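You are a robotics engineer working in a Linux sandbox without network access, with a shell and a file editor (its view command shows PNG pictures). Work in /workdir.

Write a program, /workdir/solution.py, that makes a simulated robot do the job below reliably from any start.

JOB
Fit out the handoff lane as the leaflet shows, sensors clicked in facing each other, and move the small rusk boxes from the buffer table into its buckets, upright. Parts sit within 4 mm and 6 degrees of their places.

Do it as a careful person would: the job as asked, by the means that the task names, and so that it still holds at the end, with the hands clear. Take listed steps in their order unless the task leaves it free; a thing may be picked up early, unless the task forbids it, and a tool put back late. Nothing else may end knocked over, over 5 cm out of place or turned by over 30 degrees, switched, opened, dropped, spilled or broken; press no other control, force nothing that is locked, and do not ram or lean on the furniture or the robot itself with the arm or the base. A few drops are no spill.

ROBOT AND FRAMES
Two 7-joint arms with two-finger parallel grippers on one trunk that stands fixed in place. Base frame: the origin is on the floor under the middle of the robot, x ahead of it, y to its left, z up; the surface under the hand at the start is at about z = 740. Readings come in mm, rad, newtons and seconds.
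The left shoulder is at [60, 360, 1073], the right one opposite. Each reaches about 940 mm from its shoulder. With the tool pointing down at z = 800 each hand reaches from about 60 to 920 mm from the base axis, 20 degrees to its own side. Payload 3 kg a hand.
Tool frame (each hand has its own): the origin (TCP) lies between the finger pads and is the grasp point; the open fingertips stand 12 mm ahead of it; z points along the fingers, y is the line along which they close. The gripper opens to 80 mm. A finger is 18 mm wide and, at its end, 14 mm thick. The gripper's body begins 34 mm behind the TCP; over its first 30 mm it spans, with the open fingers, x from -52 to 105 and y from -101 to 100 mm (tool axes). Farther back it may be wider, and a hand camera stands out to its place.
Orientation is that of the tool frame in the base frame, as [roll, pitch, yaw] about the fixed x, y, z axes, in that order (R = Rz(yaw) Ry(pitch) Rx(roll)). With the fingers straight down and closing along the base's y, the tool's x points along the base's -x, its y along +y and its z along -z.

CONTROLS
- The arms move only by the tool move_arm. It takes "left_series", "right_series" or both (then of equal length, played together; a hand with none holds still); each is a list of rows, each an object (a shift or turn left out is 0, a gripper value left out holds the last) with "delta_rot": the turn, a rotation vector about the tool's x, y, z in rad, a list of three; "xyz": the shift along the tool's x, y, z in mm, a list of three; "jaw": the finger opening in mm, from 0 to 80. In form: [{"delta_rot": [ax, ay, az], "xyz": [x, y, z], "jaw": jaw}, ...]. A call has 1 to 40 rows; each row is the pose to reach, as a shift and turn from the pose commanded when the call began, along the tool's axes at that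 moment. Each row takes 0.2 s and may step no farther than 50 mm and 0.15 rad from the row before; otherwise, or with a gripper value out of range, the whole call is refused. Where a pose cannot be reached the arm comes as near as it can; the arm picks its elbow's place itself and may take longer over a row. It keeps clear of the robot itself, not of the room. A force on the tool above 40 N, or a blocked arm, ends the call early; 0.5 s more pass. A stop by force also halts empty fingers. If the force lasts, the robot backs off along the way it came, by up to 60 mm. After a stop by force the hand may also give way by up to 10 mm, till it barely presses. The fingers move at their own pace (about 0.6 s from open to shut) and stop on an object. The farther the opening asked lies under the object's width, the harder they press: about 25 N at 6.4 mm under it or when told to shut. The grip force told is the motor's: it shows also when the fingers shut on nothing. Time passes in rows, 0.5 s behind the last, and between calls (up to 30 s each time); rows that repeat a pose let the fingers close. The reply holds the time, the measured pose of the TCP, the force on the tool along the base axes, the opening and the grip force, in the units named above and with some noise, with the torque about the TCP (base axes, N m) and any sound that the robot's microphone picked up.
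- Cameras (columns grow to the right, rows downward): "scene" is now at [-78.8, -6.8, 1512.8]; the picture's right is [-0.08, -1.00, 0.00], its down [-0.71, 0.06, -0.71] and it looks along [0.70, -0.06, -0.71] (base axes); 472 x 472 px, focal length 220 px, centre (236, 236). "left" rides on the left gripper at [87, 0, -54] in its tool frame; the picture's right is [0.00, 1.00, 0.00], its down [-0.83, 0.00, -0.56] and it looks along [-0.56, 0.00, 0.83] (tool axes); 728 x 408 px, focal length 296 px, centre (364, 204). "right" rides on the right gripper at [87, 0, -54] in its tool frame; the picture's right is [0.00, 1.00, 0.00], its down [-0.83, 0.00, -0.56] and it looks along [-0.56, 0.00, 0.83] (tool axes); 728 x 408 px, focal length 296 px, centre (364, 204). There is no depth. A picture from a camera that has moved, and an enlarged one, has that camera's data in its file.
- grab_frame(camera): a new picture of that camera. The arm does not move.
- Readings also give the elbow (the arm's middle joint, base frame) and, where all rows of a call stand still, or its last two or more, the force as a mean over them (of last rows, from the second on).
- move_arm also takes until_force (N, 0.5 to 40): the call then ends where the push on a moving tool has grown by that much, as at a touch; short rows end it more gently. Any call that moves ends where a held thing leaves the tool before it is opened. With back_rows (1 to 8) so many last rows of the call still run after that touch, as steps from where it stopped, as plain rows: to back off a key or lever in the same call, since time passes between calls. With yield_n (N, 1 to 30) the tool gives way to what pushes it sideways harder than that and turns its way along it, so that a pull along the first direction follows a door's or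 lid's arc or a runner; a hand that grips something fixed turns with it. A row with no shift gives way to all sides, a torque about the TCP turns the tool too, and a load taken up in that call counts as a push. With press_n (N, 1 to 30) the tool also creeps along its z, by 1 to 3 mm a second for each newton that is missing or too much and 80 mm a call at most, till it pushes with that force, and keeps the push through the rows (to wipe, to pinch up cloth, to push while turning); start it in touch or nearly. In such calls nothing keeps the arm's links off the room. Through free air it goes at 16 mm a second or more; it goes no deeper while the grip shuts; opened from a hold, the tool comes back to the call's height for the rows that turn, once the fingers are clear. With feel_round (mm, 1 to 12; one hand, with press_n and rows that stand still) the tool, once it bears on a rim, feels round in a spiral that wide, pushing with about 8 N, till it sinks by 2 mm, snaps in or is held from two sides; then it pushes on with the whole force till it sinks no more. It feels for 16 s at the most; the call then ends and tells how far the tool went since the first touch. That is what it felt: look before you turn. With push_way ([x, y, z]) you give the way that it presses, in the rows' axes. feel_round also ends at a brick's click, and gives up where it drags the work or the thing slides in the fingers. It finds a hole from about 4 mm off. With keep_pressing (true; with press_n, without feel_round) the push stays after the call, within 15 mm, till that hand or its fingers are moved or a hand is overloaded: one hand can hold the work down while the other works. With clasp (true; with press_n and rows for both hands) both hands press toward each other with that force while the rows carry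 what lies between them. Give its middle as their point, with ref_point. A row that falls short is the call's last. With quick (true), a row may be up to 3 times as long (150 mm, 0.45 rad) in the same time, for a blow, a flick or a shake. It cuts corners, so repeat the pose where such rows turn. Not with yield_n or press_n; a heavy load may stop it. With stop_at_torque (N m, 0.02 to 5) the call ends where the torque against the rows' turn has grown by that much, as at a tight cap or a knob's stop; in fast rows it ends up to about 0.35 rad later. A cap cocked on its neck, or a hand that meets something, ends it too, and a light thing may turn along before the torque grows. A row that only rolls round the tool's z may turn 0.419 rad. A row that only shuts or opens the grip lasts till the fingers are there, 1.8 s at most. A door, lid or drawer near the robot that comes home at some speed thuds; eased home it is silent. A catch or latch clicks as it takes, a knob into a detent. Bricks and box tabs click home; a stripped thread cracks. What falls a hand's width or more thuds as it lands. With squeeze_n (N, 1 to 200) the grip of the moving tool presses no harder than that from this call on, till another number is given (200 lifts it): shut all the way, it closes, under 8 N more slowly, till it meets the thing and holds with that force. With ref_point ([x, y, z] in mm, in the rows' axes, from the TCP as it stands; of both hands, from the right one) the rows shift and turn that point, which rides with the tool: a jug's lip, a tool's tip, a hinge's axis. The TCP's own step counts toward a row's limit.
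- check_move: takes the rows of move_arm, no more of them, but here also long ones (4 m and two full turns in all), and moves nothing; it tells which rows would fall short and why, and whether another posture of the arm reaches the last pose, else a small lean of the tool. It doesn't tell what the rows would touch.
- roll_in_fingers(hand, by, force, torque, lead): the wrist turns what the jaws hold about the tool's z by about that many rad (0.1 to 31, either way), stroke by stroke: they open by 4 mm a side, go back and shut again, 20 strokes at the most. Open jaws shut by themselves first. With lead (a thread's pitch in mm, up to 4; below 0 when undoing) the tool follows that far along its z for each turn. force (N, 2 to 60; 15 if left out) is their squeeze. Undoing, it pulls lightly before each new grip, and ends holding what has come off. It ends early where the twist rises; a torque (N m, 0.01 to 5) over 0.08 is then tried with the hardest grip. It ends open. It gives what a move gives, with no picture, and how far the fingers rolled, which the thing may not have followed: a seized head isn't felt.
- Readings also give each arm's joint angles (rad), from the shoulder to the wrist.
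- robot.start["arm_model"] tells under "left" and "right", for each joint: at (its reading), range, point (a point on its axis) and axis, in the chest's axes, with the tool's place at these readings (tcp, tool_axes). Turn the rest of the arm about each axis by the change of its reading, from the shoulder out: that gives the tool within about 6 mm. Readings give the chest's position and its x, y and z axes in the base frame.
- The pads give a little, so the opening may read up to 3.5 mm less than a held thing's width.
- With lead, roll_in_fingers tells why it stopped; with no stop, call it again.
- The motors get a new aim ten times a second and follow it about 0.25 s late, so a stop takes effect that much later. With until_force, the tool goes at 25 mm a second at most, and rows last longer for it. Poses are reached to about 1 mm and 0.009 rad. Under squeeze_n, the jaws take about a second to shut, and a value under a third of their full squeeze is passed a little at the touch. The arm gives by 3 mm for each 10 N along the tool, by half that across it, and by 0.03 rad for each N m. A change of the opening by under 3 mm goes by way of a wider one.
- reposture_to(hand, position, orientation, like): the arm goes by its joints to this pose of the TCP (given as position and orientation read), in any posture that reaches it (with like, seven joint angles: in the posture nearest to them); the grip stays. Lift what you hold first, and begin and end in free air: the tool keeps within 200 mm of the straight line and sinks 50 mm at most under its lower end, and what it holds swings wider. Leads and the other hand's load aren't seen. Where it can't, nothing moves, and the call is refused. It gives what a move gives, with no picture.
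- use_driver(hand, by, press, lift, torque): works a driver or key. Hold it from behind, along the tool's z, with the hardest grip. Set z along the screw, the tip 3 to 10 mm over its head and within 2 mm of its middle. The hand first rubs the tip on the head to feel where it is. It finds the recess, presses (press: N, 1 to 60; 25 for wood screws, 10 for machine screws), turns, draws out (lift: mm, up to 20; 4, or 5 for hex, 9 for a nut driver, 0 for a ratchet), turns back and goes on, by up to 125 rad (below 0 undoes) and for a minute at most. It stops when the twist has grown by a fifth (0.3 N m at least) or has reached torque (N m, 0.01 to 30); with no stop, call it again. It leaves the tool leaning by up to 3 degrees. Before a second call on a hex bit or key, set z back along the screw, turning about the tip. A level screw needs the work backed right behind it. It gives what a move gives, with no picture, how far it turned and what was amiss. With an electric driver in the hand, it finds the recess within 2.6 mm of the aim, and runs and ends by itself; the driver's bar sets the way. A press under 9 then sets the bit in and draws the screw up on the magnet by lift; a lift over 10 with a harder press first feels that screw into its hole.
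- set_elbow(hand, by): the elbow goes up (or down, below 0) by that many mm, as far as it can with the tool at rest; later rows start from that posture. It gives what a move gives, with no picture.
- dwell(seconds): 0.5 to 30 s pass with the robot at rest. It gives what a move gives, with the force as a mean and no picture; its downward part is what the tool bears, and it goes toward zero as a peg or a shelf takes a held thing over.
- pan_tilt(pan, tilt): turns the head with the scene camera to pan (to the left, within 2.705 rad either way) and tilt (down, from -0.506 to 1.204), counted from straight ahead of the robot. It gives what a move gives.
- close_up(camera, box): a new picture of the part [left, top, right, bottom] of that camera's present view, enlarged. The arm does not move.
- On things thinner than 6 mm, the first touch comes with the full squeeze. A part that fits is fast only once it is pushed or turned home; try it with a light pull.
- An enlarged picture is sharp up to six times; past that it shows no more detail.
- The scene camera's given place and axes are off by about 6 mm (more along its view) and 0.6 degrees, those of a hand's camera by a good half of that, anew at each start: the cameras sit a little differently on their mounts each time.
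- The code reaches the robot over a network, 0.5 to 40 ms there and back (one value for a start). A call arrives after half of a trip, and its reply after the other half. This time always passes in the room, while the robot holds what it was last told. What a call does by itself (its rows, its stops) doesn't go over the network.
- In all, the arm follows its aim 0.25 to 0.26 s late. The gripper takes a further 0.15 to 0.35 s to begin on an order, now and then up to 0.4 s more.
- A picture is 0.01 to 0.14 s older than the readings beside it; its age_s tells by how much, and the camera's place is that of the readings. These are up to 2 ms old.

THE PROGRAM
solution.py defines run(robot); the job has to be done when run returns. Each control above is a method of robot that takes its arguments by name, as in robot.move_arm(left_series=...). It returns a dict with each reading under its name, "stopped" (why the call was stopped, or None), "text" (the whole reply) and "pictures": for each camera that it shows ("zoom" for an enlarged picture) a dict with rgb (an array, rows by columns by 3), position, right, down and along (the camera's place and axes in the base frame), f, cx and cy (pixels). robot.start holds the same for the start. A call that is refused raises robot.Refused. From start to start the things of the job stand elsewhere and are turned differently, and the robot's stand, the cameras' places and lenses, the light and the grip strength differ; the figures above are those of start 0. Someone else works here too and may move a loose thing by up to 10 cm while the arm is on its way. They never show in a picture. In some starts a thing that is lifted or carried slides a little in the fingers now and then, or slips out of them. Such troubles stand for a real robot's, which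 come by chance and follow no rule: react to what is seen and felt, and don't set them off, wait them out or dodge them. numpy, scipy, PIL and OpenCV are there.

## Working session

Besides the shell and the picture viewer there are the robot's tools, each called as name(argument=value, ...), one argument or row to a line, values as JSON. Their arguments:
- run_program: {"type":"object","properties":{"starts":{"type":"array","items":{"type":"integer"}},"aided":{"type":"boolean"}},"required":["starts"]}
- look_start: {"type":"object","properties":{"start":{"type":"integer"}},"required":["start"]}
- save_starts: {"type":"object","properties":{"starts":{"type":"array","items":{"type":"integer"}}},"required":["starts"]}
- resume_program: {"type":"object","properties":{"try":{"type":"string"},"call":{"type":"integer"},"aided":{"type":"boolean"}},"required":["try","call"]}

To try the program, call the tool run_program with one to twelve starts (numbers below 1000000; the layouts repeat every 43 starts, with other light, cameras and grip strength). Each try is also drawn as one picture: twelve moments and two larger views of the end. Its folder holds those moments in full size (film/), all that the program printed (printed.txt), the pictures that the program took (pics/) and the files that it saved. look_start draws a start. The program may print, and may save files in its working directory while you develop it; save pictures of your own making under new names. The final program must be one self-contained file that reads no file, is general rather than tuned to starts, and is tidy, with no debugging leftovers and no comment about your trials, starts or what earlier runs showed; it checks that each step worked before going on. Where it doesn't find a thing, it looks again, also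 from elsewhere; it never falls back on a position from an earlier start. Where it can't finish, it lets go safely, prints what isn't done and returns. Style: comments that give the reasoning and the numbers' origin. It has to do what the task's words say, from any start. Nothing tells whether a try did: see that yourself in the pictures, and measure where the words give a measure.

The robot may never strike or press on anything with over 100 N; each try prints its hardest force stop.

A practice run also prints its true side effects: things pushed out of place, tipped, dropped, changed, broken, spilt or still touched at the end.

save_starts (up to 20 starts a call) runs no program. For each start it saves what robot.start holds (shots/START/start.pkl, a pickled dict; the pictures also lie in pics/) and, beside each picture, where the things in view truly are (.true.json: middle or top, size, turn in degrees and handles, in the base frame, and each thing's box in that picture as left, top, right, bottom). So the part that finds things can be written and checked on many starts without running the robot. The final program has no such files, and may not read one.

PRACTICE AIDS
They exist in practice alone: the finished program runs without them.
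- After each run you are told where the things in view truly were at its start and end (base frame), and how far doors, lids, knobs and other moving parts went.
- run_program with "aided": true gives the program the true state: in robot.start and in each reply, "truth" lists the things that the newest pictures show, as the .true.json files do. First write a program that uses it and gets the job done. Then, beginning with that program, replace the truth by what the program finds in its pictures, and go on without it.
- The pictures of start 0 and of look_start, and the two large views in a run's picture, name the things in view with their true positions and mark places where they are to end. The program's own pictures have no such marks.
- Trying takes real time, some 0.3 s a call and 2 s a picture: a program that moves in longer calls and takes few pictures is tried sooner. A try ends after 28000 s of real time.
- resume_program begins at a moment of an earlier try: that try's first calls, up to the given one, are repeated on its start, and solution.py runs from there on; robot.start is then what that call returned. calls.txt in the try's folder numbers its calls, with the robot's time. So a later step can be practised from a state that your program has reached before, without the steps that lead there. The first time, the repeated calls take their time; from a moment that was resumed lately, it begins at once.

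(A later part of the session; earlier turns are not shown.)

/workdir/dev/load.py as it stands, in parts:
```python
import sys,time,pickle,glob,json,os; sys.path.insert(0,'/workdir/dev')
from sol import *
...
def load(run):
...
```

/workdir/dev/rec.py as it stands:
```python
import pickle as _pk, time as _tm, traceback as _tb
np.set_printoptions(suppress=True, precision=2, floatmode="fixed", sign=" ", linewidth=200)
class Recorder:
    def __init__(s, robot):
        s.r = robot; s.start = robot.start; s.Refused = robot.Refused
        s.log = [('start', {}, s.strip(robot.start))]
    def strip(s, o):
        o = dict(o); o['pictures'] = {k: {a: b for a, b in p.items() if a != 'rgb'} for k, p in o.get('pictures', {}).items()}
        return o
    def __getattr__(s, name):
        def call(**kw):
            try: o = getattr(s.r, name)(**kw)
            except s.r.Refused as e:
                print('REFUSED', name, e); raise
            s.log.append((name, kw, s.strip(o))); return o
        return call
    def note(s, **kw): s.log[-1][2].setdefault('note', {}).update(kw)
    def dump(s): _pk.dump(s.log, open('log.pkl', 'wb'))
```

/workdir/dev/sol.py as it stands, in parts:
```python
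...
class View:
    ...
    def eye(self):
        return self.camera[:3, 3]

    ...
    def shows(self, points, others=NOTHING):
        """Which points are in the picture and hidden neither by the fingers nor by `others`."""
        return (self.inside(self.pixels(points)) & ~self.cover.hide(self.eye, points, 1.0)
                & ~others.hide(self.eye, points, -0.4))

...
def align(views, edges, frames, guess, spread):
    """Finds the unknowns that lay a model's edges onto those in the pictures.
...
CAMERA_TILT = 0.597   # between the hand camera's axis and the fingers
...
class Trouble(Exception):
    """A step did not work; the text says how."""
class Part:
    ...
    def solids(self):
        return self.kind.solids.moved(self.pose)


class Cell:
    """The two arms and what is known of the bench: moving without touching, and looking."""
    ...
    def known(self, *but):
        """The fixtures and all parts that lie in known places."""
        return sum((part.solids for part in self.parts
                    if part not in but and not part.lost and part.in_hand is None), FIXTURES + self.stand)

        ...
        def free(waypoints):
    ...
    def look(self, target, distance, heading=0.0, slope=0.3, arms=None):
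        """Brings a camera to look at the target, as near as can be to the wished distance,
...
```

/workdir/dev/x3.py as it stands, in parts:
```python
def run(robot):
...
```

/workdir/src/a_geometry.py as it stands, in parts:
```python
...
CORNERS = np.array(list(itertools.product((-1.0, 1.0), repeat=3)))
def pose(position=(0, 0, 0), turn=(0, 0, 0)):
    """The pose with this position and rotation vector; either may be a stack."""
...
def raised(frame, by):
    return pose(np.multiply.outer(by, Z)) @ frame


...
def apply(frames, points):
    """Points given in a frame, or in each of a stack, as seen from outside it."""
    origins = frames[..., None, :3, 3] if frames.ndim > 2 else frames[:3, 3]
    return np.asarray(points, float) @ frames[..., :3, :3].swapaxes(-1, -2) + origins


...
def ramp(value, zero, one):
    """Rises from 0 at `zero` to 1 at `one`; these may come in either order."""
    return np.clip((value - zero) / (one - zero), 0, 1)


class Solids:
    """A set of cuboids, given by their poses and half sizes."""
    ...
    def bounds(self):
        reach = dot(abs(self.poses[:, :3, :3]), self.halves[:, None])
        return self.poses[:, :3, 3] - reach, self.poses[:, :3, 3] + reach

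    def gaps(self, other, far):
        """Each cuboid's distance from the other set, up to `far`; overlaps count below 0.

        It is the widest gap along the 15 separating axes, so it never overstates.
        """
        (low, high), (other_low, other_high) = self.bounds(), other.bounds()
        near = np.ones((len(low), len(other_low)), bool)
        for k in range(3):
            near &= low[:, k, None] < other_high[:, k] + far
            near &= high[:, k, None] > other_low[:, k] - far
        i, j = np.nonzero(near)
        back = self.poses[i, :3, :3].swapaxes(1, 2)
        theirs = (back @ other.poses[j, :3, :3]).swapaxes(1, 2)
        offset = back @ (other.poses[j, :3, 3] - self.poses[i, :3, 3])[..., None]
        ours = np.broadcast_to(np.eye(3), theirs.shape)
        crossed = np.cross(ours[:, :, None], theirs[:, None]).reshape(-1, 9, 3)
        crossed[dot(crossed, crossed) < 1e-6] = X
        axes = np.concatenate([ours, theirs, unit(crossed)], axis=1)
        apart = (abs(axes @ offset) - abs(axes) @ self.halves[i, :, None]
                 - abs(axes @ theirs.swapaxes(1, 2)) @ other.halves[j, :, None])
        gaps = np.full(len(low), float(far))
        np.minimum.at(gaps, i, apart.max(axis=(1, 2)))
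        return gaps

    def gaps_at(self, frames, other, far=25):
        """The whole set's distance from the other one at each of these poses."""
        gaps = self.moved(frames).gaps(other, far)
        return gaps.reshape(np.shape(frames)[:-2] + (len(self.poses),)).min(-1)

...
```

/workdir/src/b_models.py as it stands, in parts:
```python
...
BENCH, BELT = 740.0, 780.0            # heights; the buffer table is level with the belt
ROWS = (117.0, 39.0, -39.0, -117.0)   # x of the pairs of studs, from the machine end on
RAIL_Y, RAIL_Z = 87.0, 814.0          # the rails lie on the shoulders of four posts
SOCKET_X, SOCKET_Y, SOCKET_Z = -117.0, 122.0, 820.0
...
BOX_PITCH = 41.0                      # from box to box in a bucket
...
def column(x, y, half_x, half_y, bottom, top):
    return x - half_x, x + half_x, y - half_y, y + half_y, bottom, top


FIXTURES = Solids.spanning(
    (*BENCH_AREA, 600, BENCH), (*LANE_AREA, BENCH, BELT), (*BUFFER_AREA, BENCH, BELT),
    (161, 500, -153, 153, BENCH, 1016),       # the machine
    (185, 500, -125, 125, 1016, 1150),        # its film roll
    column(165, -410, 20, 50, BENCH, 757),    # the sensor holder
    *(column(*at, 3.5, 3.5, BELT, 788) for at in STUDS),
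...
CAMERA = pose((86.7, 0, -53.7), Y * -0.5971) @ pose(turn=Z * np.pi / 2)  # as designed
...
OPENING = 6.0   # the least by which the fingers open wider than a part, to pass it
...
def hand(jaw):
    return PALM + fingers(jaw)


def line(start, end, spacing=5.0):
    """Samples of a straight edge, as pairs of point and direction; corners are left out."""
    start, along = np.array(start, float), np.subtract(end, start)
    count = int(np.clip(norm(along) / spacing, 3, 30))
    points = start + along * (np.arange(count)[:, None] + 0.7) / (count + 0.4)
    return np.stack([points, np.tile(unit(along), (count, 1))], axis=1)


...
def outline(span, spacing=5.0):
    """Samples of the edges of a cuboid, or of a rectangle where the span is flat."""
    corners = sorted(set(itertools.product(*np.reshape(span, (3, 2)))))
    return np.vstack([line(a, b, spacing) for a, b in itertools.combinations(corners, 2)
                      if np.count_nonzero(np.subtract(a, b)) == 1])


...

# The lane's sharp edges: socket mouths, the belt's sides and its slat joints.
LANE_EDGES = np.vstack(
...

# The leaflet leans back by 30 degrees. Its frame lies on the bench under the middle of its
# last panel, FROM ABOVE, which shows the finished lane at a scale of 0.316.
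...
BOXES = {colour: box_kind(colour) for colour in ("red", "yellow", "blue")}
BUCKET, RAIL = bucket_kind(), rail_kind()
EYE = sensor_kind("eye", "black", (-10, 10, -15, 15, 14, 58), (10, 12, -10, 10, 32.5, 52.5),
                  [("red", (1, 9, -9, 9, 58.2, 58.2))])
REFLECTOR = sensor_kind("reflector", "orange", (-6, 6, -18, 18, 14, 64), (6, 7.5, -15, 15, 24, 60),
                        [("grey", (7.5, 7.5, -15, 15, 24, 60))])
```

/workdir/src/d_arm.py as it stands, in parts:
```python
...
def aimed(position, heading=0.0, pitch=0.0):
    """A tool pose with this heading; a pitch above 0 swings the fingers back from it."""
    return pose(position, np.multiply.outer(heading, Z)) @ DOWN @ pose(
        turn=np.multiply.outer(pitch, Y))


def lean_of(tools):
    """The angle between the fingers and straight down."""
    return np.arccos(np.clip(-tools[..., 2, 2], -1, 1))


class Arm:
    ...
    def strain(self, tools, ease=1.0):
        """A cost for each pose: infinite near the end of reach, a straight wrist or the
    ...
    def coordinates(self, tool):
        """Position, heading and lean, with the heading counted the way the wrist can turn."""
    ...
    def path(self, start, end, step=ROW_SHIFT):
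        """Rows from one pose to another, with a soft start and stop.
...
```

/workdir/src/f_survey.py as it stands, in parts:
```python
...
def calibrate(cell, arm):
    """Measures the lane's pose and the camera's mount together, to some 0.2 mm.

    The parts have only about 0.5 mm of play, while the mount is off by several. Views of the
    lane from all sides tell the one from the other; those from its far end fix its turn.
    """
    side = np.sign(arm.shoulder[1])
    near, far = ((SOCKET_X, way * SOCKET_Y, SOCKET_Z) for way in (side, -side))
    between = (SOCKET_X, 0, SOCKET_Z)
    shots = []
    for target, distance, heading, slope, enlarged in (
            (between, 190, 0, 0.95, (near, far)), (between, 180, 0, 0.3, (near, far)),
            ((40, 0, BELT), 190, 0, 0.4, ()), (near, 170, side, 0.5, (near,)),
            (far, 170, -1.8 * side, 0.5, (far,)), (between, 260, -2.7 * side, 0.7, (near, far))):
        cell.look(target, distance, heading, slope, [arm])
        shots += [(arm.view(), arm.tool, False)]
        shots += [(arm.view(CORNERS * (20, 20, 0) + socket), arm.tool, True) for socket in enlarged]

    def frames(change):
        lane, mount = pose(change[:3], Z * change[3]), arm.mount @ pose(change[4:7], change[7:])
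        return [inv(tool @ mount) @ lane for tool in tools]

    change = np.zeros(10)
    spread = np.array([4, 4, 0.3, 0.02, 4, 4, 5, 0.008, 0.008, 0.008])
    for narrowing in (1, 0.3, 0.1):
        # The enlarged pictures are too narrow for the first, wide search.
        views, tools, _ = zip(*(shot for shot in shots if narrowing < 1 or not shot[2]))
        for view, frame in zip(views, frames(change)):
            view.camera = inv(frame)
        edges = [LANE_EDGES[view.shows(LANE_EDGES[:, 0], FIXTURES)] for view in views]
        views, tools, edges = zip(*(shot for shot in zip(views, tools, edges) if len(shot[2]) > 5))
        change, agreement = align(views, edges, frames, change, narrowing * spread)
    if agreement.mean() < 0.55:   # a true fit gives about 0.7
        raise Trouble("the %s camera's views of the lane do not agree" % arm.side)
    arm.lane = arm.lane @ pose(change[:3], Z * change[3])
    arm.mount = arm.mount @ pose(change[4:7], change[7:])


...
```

View /tmp/m1.png

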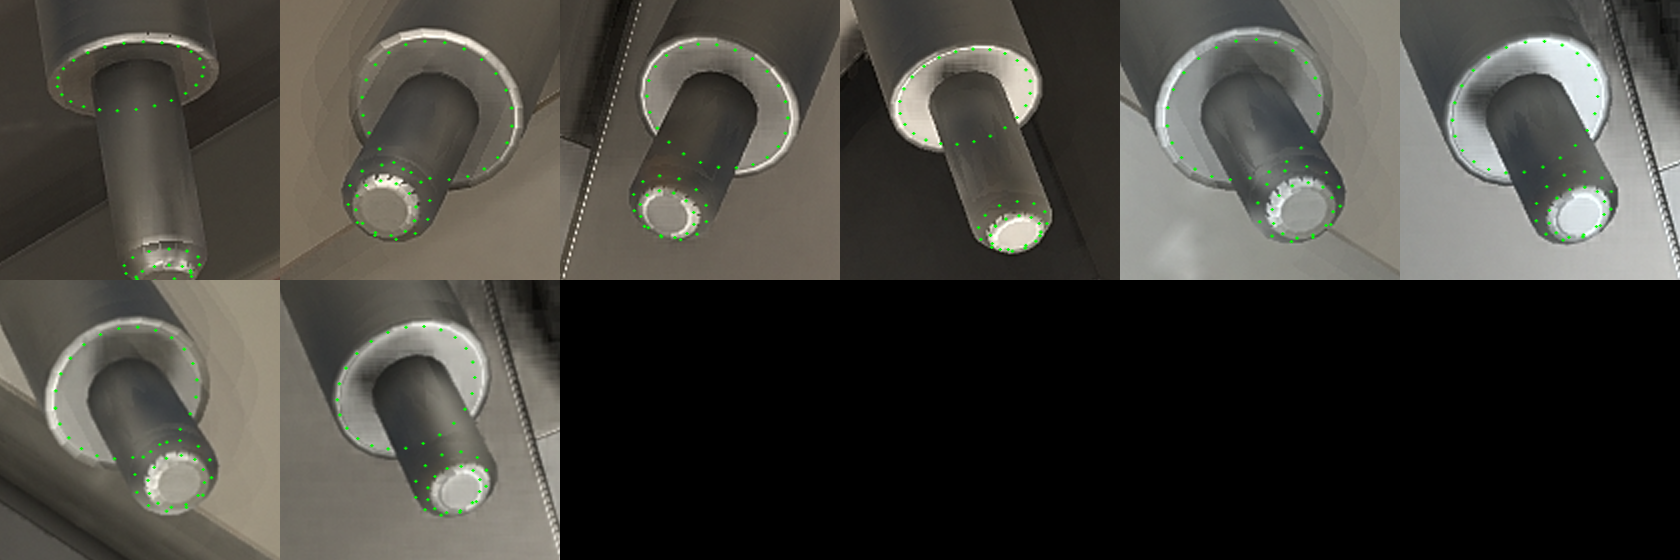

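```bash
cd /workdir && cat > /tmp/t9.py <<'EOF'
import sys; sys.path.insert(0,'/workdir/dev')
from load import *
def vp(target,distance,heading,slope):
    t=aimed(target,heading,CAMERA_TILT-slope); t[:3,3]-=t[:3,:3]@CAMERA[:3,3]; t[:3,3]-=(t@CAMERA)[:3,2]*distance; return t
near,far,bt=(-117,122,820),(-117,-122,820),(-117,0,820)
def cov(views):
    H=np.diag(1/np.array([4,4,.3,.02,4,4,5,.008,.008,.008])**2)
    for tg,d,h,s,socks in views:
        T=vp(tg,d,h,s)
        P=np.vstack([np.array(q)+np.array([(17,14,0),(-17,14,0),(17,-14,0),(-17,-14,0)]) for q in socks])
        def f(x):
            q=apply(inv(T@pose(x[10:13],x[13:])@CAMERA@pose(x[4:7],x[7:10]))@pose(x[:3],Z*x[3]),P); return (q[:,:2]/q[:,2:]).ravel(),np.repeat(q[:,2],2)
        u,z=f(np.zeros(16)); J=np.array([(f(e*1e-5)[0]-u)/1e-5 for e in np.eye(16)]).T*z[:,None]
        R=np.eye(len(u))*.12**2+J[:,10:]@np.diag(np.array([.1]*3+[.0005]*3)**2)@J[:,10:].T
        H=H+J[:,:10].T@inv(R)@J[:,:10]
    C=inv(H); out=[]
    for pl in ((117,0,780),(-117,0,780),(-117,122,820)):
        T=aimed(np.add(pl,(0,0,30)))
        g=lambda x:apply(inv(T@CAMERA@pose(x[4:7],x[7:10]))@pose(x[:3],Z*x[3]),pl)@(T@CAMERA)[:3,:3].T
        J=np.array([(g(e*1e-5)-g(0*e))/1e-5 for e in np.eye(10)]).T; out.append(np.sqrt(np.diag(J@C@J.T))[:2])
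    return np.sqrt(C[3,3])*1e3,np.array(out).ravel(),sum(len(v[4]) for v in views)
b=(near,far)
A=[(bt,190,0,.95,b),(bt,180,0,.3,b),(near,170,1,.5,(near,)),(far,170,-1.8,.5,(far,)),(bt,260,-2.7,.7,b)]
print('now',cov(A))
print('no last',cov(A[:4]))
print('+2 same',cov(A+[(near,150,0,.3,(near,)),(far,150,0,.3,(far,))]))
B=[(near,140,0,.8,(near,)),(far,140,0,.8,(far,)),(near,140,-2.6,.5,(near,)),(far,140,-2.6,.5,(far,)),(bt,180,0,.3,b)]
print('B',cov(B))
B2=[(near,140,0,.9,(near,)),(far,140,0,.9,(far,)),(near,140,-1.5,.4,(near,)),(far,140,-1.5,.4,(far,)),(bt,180,0,.3,b),(near,140,1.2,.4,(near,))]
print('B2',cov(B2))
B3=[(bt,170,0,.95,b),(bt,160,0,.1,b),(near,140,1.3,.5,(near,)),(near,140,-1.5,.5,(near,)),(far,140,-1.5,.5,(far,)),(far,140,0,.5,(far,))]
print('B3',cov(B3))
print('B+',cov(B+[(bt,190,0,.95,b)]))
EOF
python /tmp/t9.py
```

```text
now (np.float64(0.9679243922825734), array([0.11, 0.18, 0.11, 0.14, 0.14, 0.14]), 8)
no last (np.float64(1.2703349075373793), array([0.15, 0.25, 0.15, 0.16, 0.19, 0.16]), 6)
+2 same (np.float64(0.5538605653108729), array([0.09, 0.13, 0.09, 0.08, 0.11, 0.08]), 10)
B (np.float64(0.586919215705557), array([0.12, 0.16, 0.12, 0.1 , 0.14, 0.1 ]), 6)
B2 (np.float64(0.5464705067950387), array([0.1 , 0.13, 0.1 , 0.08, 0.11, 0.08]), 7)
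B3 (np.float64(0.5112275748582629), array([0.09, 0.13, 0.09, 0.09, 0.11, 0.09]), 8)
B+ (np.float64(0.5645148355370908), array([0.1 , 0.16, 0.1 , 0.09, 0.12, 0.09]), 8)
```

```bash
cd /workdir && python - <<'EOF'
p='src/b_models.py'; s=open(p).read()
a=s.index("# The lane's sharp edges"); b=s.index("# The leaflet leans back")
s=s[:a]+'''# The lane's edges: the sockets' rims and mouths are sharp; the belt's sides and slat joints
# are only good to half a millimetre.
SOCKET_EDGES = np.vstack([outline(column(*at, *halves, SOCKET_Z, SOCKET_Z), 2)
                          for at in SOCKETS for halves in ((17, 14), (8.5, 5.4))])
LANE_EDGES = np.vstack([SOCKET_EDGES] + [line((-150, y, BELT), (150, y, BELT)) for y in (69, -69)]
                       + [line((x, -65, BELT), (x, 65, BELT), 14) for x in range(-130, 131, 26)])

'''+s[b:]
open(p,'w').write(s)
p='src/f_survey.py'; s=open(p).read()
a=s.index("    The parts have only about 0.5"); b=s.index("    if agreement.mean() < 0.55")
s=s[:a]+'''    The parts have only about 0.5 mm of play, while the mount is off by several. Views of the
    sockets from three sides tell the one from the other; views of each socket in turn, with
    the hand held alike, fix the lane's turn.
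    """
    side = np.sign(arm.shoulder[1])
    near, far = ((SOCKET_X, way * SOCKET_Y, SOCKET_Z) for way in (side, -side))
    wide, enlarged = [], []
    for sockets, distance, heading, slope in (
            ([near, far], 180, 0, 0.3), ([far], 180, 0, 0.9), ([near], 180, 0, 0.9),
            ([near], 150, 1.2 * side, 0.5), ([near], 150, -1.5 * side, 0.5), ([far], 150, -1.5 * side, 0.5)):
        cell.look(np.mean(sockets, 0), distance, heading, slope, [arm])
        wide.append((arm.view(), arm.tool))
        enlarged += [(arm.view(CORNERS * (20, 20, 0) + socket), arm.tool) for socket in sockets]

    def frames(change):
        lane, mount = pose(change[:3], Z * change[3]), arm.mount @ pose(change[4:7], change[7:])
        return [inv(tool @ mount) @ lane for tool in tools]

    change = np.zeros(10)
    spread = np.array([4, 4, 0.3, 0.02, 4, 4, 5, 0.008, 0.008, 0.008])
    for narrowing, shots, model in ((1, wide, LANE_EDGES), (0.3, wide + enlarged, LANE_EDGES),
                                    (0.2, enlarged, SOCKET_EDGES)):
        views, tools = zip(*shots)
        for view, frame in zip(views, frames(change)):
            view.camera = inv(frame)
        edges = [model[view.shows(model[:, 0], FIXTURES)] for view in views]
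        views, tools, edges = zip(*(shot for shot in zip(views, tools, edges) if len(shot[2]) > 5))
        change, agreement = align(views, edges, frames, change, narrowing * spread)
'''+s[b:]
open(p,'w').write(s)
EOF
cat > src/g_plan.py <<'EOF'


# --------------------------------------------------------------------------- planning

MAX_LEAN = 1.2     # farther from upright the wrist comes too near the bench
LEAST_GAP = 1.5    # between the hand's model, which is on the ample side, and anything else
SPARE_SPOTS = ((-290, 70), (-290, 220), (-370, -60), (-380, 330))   # bench that both arms reach

Move = namedtuple("Move", "cost arm part grip goal")


class Place:
    """Where a part of some kind belongs.

    lead_in: the offset at which it goes in, to slide home once it is under the rim
    """

    def __init__(self, name, kind, at, lead_in=(0, 0, 0)):
        self.name, self.kind, self.pose, self.lead_in = name, kind, at, np.array(lead_in, float)
        self.clicks = kind in (EYE, REFLECTOR)

    def goals(self, fall=0.0):
        return raised(self.pose, fall) @ self.kind.twins


def places_for(pattern, sensors):
    """All places, in the order of the leaflet's steps: buckets, rails, sensors, boxes from the
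    machine end on."""
    places = [Place("bucket %d" % row, BUCKET, pose((x, 0, BELT))) for row, x in enumerate(ROWS, 1)]
    places += [Place(side + " rail", RAIL, pose((0, way * RAIL_Y, RAIL_Z)))
               for side, way in (("left", 1), ("right", -1))]
    places += [Place(kind.name, kind, pose((x, y, SOCKET_Z - 14), Z * -np.sign(y) * np.pi / 2))
               for kind, (x, y) in zip(sensors, SOCKETS)]
    # Three boxes leave 6 mm of a bucket free. The outer two go in first and slide toward the
    # walls, so that most of it is left for the middle one.
    for row, (x, kinds) in enumerate(zip(ROWS, pattern), 1):
        for side, way in (("right", -1), ("left", 1), ("middle", 0)):
            places.append(Place("%s box of row %d" % (side, row), kinds[1 - way],
                                pose((x, way * (BOX_PITCH + 1), BELT + 10)), (0, -3 * way, 0)))
    return places


def tool_costs(arms, tools, widths, obstacles):
    """What speaks against each arm (rows) taking or leaving a part at each tool pose.

    Nothing on the bench overhangs, so the way up from a free pose is free as well.
    """
    leans = lean_of(tools)
    costs = np.full((len(arms), len(tools)), np.inf)
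    some = (leans < MAX_LEAN) & (abs(tools[:, 2, 1]) < 0.6)
    costs[:, some] = [arm.strain(tools[some]) + (leans[some] / 0.7) ** 2 for arm in arms]
    for width in np.unique(widths):
        some = (widths == width) & np.isfinite(costs).any(0)
        gaps = hand(width + OPENING).gaps_at(tools[some], obstacles, 12)
        costs[:, some] += np.where(gaps > LEAST_GAP, 3 * ramp(gaps, 12, LEAST_GAP) ** 2, np.inf)
    return costs


def grip_costs(cell, part, at, wanted=slice(None)):
    """The costs of the wanted grips for each arm, with the part at this pose."""
    kind = part.kind
    costs = np.full((len(cell.arms), len(kind.grips)), np.inf)
    costs[:, wanted] = tool_costs(cell.arms, at @ kind.grips[wanted], kind.widths[wanted], cell.known(part))
    return costs


def best_move(cell, part, goals, taking, leaving):
    """The cheapest grip and goal, given the grips' costs at the part and at each goal."""
    costs = part.kind.costs + taking + leaving
    goal, arm, grip = np.unravel_index(costs.argmin(), costs.shape)
    return Move(costs.min(), cell.arms[arm], part, grip, goals[goal])


def spare_poses(cell, part, rests):
    """Poses on the first spare spot that has room for the part, turned any way."""
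    turns = pose(turn=np.outer(np.arange(8) * np.pi / 4, Z))
    for x, y in SPARE_SPOTS:
        poses = (pose((x, y, BENCH)) @ turns[:, None] @ np.array(rests)).reshape(-1, 4, 4)
        roomy = part.kind.solids.gaps_at(poses, cell.known(part).above(BENCH + 1), 45) > 40
        if roomy.mean() > 0.4:
            return poses[roomy]
    raise Trouble("no room to set the %s down" % part.kind.name)


def falls_for(kind):
    """Heights above its place at which a part may be let go. Between two others the last box
    of the row at the machine leaves no room for the fingers; it slides down the last bit."""
    return (0, 13, 16, 19, 22) if kind in BOXES.values() else (0,)


def plan(cell, place):
    """The next move toward filling a place. It goes there directly if one grip serves at both
    ends; else to a spare spot, for the other hand or another grip; else it clears the way."""
    parts = [part for part in cell.parts if part.kind is place.kind and not part.place and not part.lost]
    if not parts:
        raise Trouble("no %s to be found" % place.kind.name)
    goals, leaving = [], []
    for fall in falls_for(place.kind):
        if fall == 0 or np.isinf(np.min(leaving[:len(place.kind.twins)])):
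            goals += list(place.goals(fall))
            leaving += [grip_costs(cell, parts[0], goal) + fall / 6 for goal in place.goals(fall)]
    leaving = np.array(leaving)
    useful = np.isfinite(leaving).any((0, 1))
    move = min((best_move(cell, part, goals, grip_costs(cell, part, part.pose, useful), leaving)
                for part in parts), key=lambda move: move.cost)
    if np.isfinite(move.cost):
        return move

    taking = [grip_costs(cell, part, part.pose) for part in parts]
    part, taking = min(zip(parts, taking), key=lambda pair: pair[1].min())
    if np.isfinite(taking.min()):
        for rests in (part.kind.rests[:1], part.kind.rests):
            spots = spare_poses(cell, part, rests)
            there = np.array([grip_costs(cell, part, spot) for spot in spots])
            onward = leaving.min(0)   # for each grip, the cost from leaving a spot to the end
            for _ in range(2):
                rest = (there + part.kind.costs + onward).min((1, 2))[:, None, None]
                move = best_move(cell, part, spots, taking, there + rest)
                if np.isfinite(move.cost):
                    return move
                onward = (there + rest).min(0)
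    neighbours = [other for other in cell.parts if other is not part and not other.place and not other.lost]
    for other in sorted(neighbours, key=lambda other: other.solids.gaps(part.solids, 200).min())[:4]:
        move = setting_aside(cell, other)
        if np.isfinite(move.cost):
            return move
    raise Trouble("no grip takes the %s to its place" % place.kind.name)


def setting_aside(cell, part):
    """The best move of a part to a spare spot."""
    spots = spare_poses(cell, part, part.kind.rests[:1])
    taking = grip_costs(cell, part, part.pose)
    there = [grip_costs(cell, part, spot, np.isfinite(taking).any(0)) for spot in spots]
    return best_move(cell, part, spots, taking, np.array(there))
EOF
python - <<'EOF'
p='/workdir/src/a_geometry.py'; s=open(p).read()
s=s.replace('''    def gaps(self, other, far):''','''    def above(self, height):
        """Those cuboids that reach above this height."""
        tall = self.bounds()[1][:, 2] > height
        return Solids(self.poses[tall], self.halves[tall])

    def gaps(self, other, far):''')
open(p,'w').write(s)
EOF
cat > dev/off.py <<'EOF'
import sys; sys.path.insert(0,'/workdir/dev')
from load import *
class Fake:
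    def __init__(s,st): s.start=pickle.load(open(f'/workdir/shots/{st}/start.pkl','rb'))
KINDS={k.name:k for k in [BUCKET,RAIL,EYE,REFLECTOR,*BOXES.values()]}
PAT=[[BOXES[{'y':'yellow','r':'red','b':'blue'}[c]] for c in r] for r in 'yby rrb ybr bry'.split()]
def cell_of(run):
    m=pickle.load(open(glob.glob(f'/workdir/runs/{run}/map.pkl')[0],'rb')); st=int(run.split('start')[1])
    c=Cell(Fake(st if st<12 else 0))
    for a,l,mo in zip(c.arms,m['lanes'],m['mounts']): a.lane,a.mount=l,mo
    c.stand=Solids(*m['stand'])
    for n,p,lost in m['parts']:
        q=Part(KINDS[n]); q.pose,q.lost=p,lost; c.parts.append(q)
    return c
def simulate(c,verbose=True):
    out=[]
    for place in places_for(PAT,(EYE,REFLECTOR)):
        for k in range(5):
            t0=time.time()
            try: m=plan(c,place)
            except Trouble as e: print('  !!',place.name,e); break
            g=m.part.kind.grips[m.grip]; a,b=m.part.pose@g,m.goal@g; w=m.part.kind.widths[m.grip]
            gp=[hand(w+OPENING).gaps_at(t,c.known(m.part)) for t in (a,b)]
            direct=norm(m.goal[:2,3]-place.pose[:2,3])<1
            if verbose or not direct or m.cost>7: print('  %-20s %s %-10s cost %.1f w %2.0f at'%(place.name,m.arm.side[0],'' if direct else 'STAGE '+m.part.kind.name,m.cost,w),g[:3,3].round(),'lean %.0f head %.0f>%.0f gaps %.1f %.1f fall %.0f  %.1fs'%(np.degrees(lean_of(a)),np.degrees(m.arm.coordinates(a)[3]),np.degrees(m.arm.coordinates(b)[3]),*gp,(m.goal[2,3]-place.pose[2,3])*direct,time.time()-t0))
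            m.part.pose=m.goal
            if direct: m.part.pose=place.pose; m.part.place=place; break
if __name__=='__main__':
    for r in sys.argv[2:]:
        c=cell_of(r); print(r,c.left.lane[:2,3].round()); simulate(c,int(sys.argv[1]))
EOF
python dev/build.py dev/rec.py dev/x3.py; python dev/off.py 1 011_start0 011_start1
```

```text
011_start0 [665.   1.]
  bucket 1             r            cost 4.8 w  2 at [  0. -64.  30.] lean 15 head 114>0 gaps 16.3 4.9 fall 0  0.6s
  bucket 2             r            cost 1.6 w  2 at [-28.   0.  27.] lean 0 head 95>90 gaps 14.7 15.0 fall 0  0.9s
  bucket 3             l            cost 1.7 w  2 at [28.  5. 27.] lean 8 head -125>-90 gaps 14.1 13.9 fall 0  0.8s
  bucket 4             r            cost 1.9 w  2 at [28. -5. 27.] lean 15 head 75>90 gaps 13.1 13.1 fall 0  0.8s
  left rail            r            cost 4.9 w 16 at [35.  0. 20.] lean 7 head -4>-0 gaps 5.0 7.9 fall 0  0.2s
  right rail           r            cost 3.5 w 16 at [-20.   0.  20.] lean 0 head 1>0 gaps 7.9 9.0 fall 0  0.1s
  eye                  l            cost 4.0 w 30 at [10.  0. 52.] lean 8 head -99>-90 gaps 5.6 11.0 fall 0  0.3s
  reflector            r            cost 2.5 w 14 at [ 1.  4. 50.] lean 0 head 88>-0 gaps 9.6 10.0 fall 0  0.2s
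  right box of row 1   l            cost 1.6 w 40 at [ 5.  0. 69.] lean 15 head -33>-0 gaps 15.0 9.9 fall 0  0.6s
  left box of row 1    l            cost 2.6 w 40 at [18.  0. 69.] lean 0 head -6>-0 gaps 9.6 10.0 fall 0  0.7s
  middle box of row 1  l            cost 6.4 w 40 at [14.  0. 75.] lean 8 head -157>-0 gaps 10.3 8.9 fall 22  2.9s
  right box of row 2   r            cost 0.4 w 40 at [ 0.  0. 65.] lean 0 head 10>0 gaps 14.8 9.0 fall 0  0.8s
  left box of row 2    l            cost 0.7 w 40 at [ 0.  0. 65.] lean 0 head -49>-0 gaps 8.4 9.0 fall 0  0.8s
  middle box of row 2  l            cost 2.9 w 48 at [ 0.  0. 75.] lean 0 head -94>-90 gaps 25.0 6.0 fall 0  0.6s
  right box of row 3   l            cost 0.4 w 40 at [ 0.  0. 65.] lean 0 head -1>0 gaps 24.2 9.0 fall 0  0.7s
  left box of row 3    l            cost 0.4 w 40 at [ 0.  0. 65.] lean 0 head 3>0 gaps 25.0 9.0 fall 0  0.7s
  middle box of row 3  l            cost 2.6 w 48 at [ 0.  0. 75.] lean 0 head -92>-90 gaps 25.0 6.0 fall 0  0.9s
  right box of row 4   l            cost 0.6 w 40 at [ 0.  0. 69.] lean 7 head -46>-0 gaps 17.7 11.9 fall 0  1.1s
  left box of row 4    l            cost 0.6 w 40 at [ 0.  0. 65.] lean 0 head -1>0 gaps 25.0 9.0 fall 0  0.9s
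  middle box of row 4  l            cost 3.0 w 48 at [ 0.  0. 75.] lean 8 head -30>-90 gaps 25.0 6.0 fall 0  1.1s
011_start1 [665. 100.]
  bucket 1             l            cost 4.7 w  2 at [  0. -64.  30.] lean 15 head 6>0 gaps 15.8 4.9 fall 0  0.7s
  bucket 2             r            cost 1.6 w  2 at [-28.   0.  27.] lean 0 head 99>90 gaps 13.5 15.0 fall 0  0.9s
  bucket 3             r            cost 1.6 w  2 at [-28.   5.  27.] lean 8 head 90>90 gaps 13.5 13.9 fall 0  0.8s
  bucket 4             l            cost 1.9 w  2 at [-28.  -5.  27.] lean 15 head -82>-90 gaps 13.2 13.1 fall 0  0.8s
  left rail            l            cost 3.0 w 16 at [20.  0. 20.] lean 0 head -6>-180 gaps 7.8 9.0 fall 0  0.2s
  right rail           r            cost 4.0 w 16 at [20.  0. 20.] lean 8 head -1>-0 gaps 6.6 7.9 fall 0  0.1s
  eye                  r            cost 1.0 w 30 at [ 0.  0. 44.] lean 0 head 112>90 gaps 14.1 17.0 fall 0  0.3s
  reflector            r            cost 1.9 w 14 at [ 1.  0. 54.] lean 8 head -43>-0 gaps 25.0 12.9 fall 0  0.2s
  right box of row 1   l            cost 3.6 w 40 at [21.  0. 69.] lean 8 head -175>-0 gaps 6.2 11.9 fall 0  1.0s
  left box of row 1    l            cost 3.6 w 40 at [-21.   0.  75.] lean 0 head 8>-0 gaps 7.4 13.0 fall 0  0.7s
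  middle box of row 1  l            cost 6.1 w 40 at [-14.   0.  75.] lean 0 head 3>0 gaps 24.5 6.0 fall 19  3.5s
  right box of row 2   l            cost 0.7 w 40 at [ 0.  0. 69.] lean 7 head 5>0 gaps 18.1 11.9 fall 0  0.8s
  left box of row 2    l            cost 0.4 w 40 at [ 0.  0. 65.] lean 0 head 3>0 gaps 24.1 9.0 fall 0  1.0s
  middle box of row 2  l            cost 2.6 w 48 at [ 0.  0. 75.] lean 0 head -3>-90 gaps 25.0 6.0 fall 0  1.0s
  right box of row 3   l            cost 1.8 w 40 at [14.  0. 69.] lean 8 head 14>0 gaps 7.4 11.9 fall 0  0.9s
  left box of row 3    l            cost 2.7 w 48 at [ 0.  0. 75.] lean 0 head 81>-90 gaps 21.2 6.0 fall 0  1.0s
  middle box of row 3  l            cost 2.6 w 48 at [ 0.  0. 75.] lean 0 head -88>-90 gaps 25.0 6.0 fall 0  1.1s
  right box of row 4   l            cost 3.0 w 48 at [ 0.  0. 75.] lean 7 head 96>-90 gaps 17.1 6.0 fall 0  1.0s
  left box of row 4    l            cost 0.7 w 40 at [ 0.  0. 69.] lean 8 head 9>-0 gaps 25.0 11.9 fall 0  1.1s
  middle box of row 4  l            cost 3.0 w 48 at [ 0.  0. 75.] lean 8 head 81>-90 gaps 25.0 6.0 fall 0  1.3s
```

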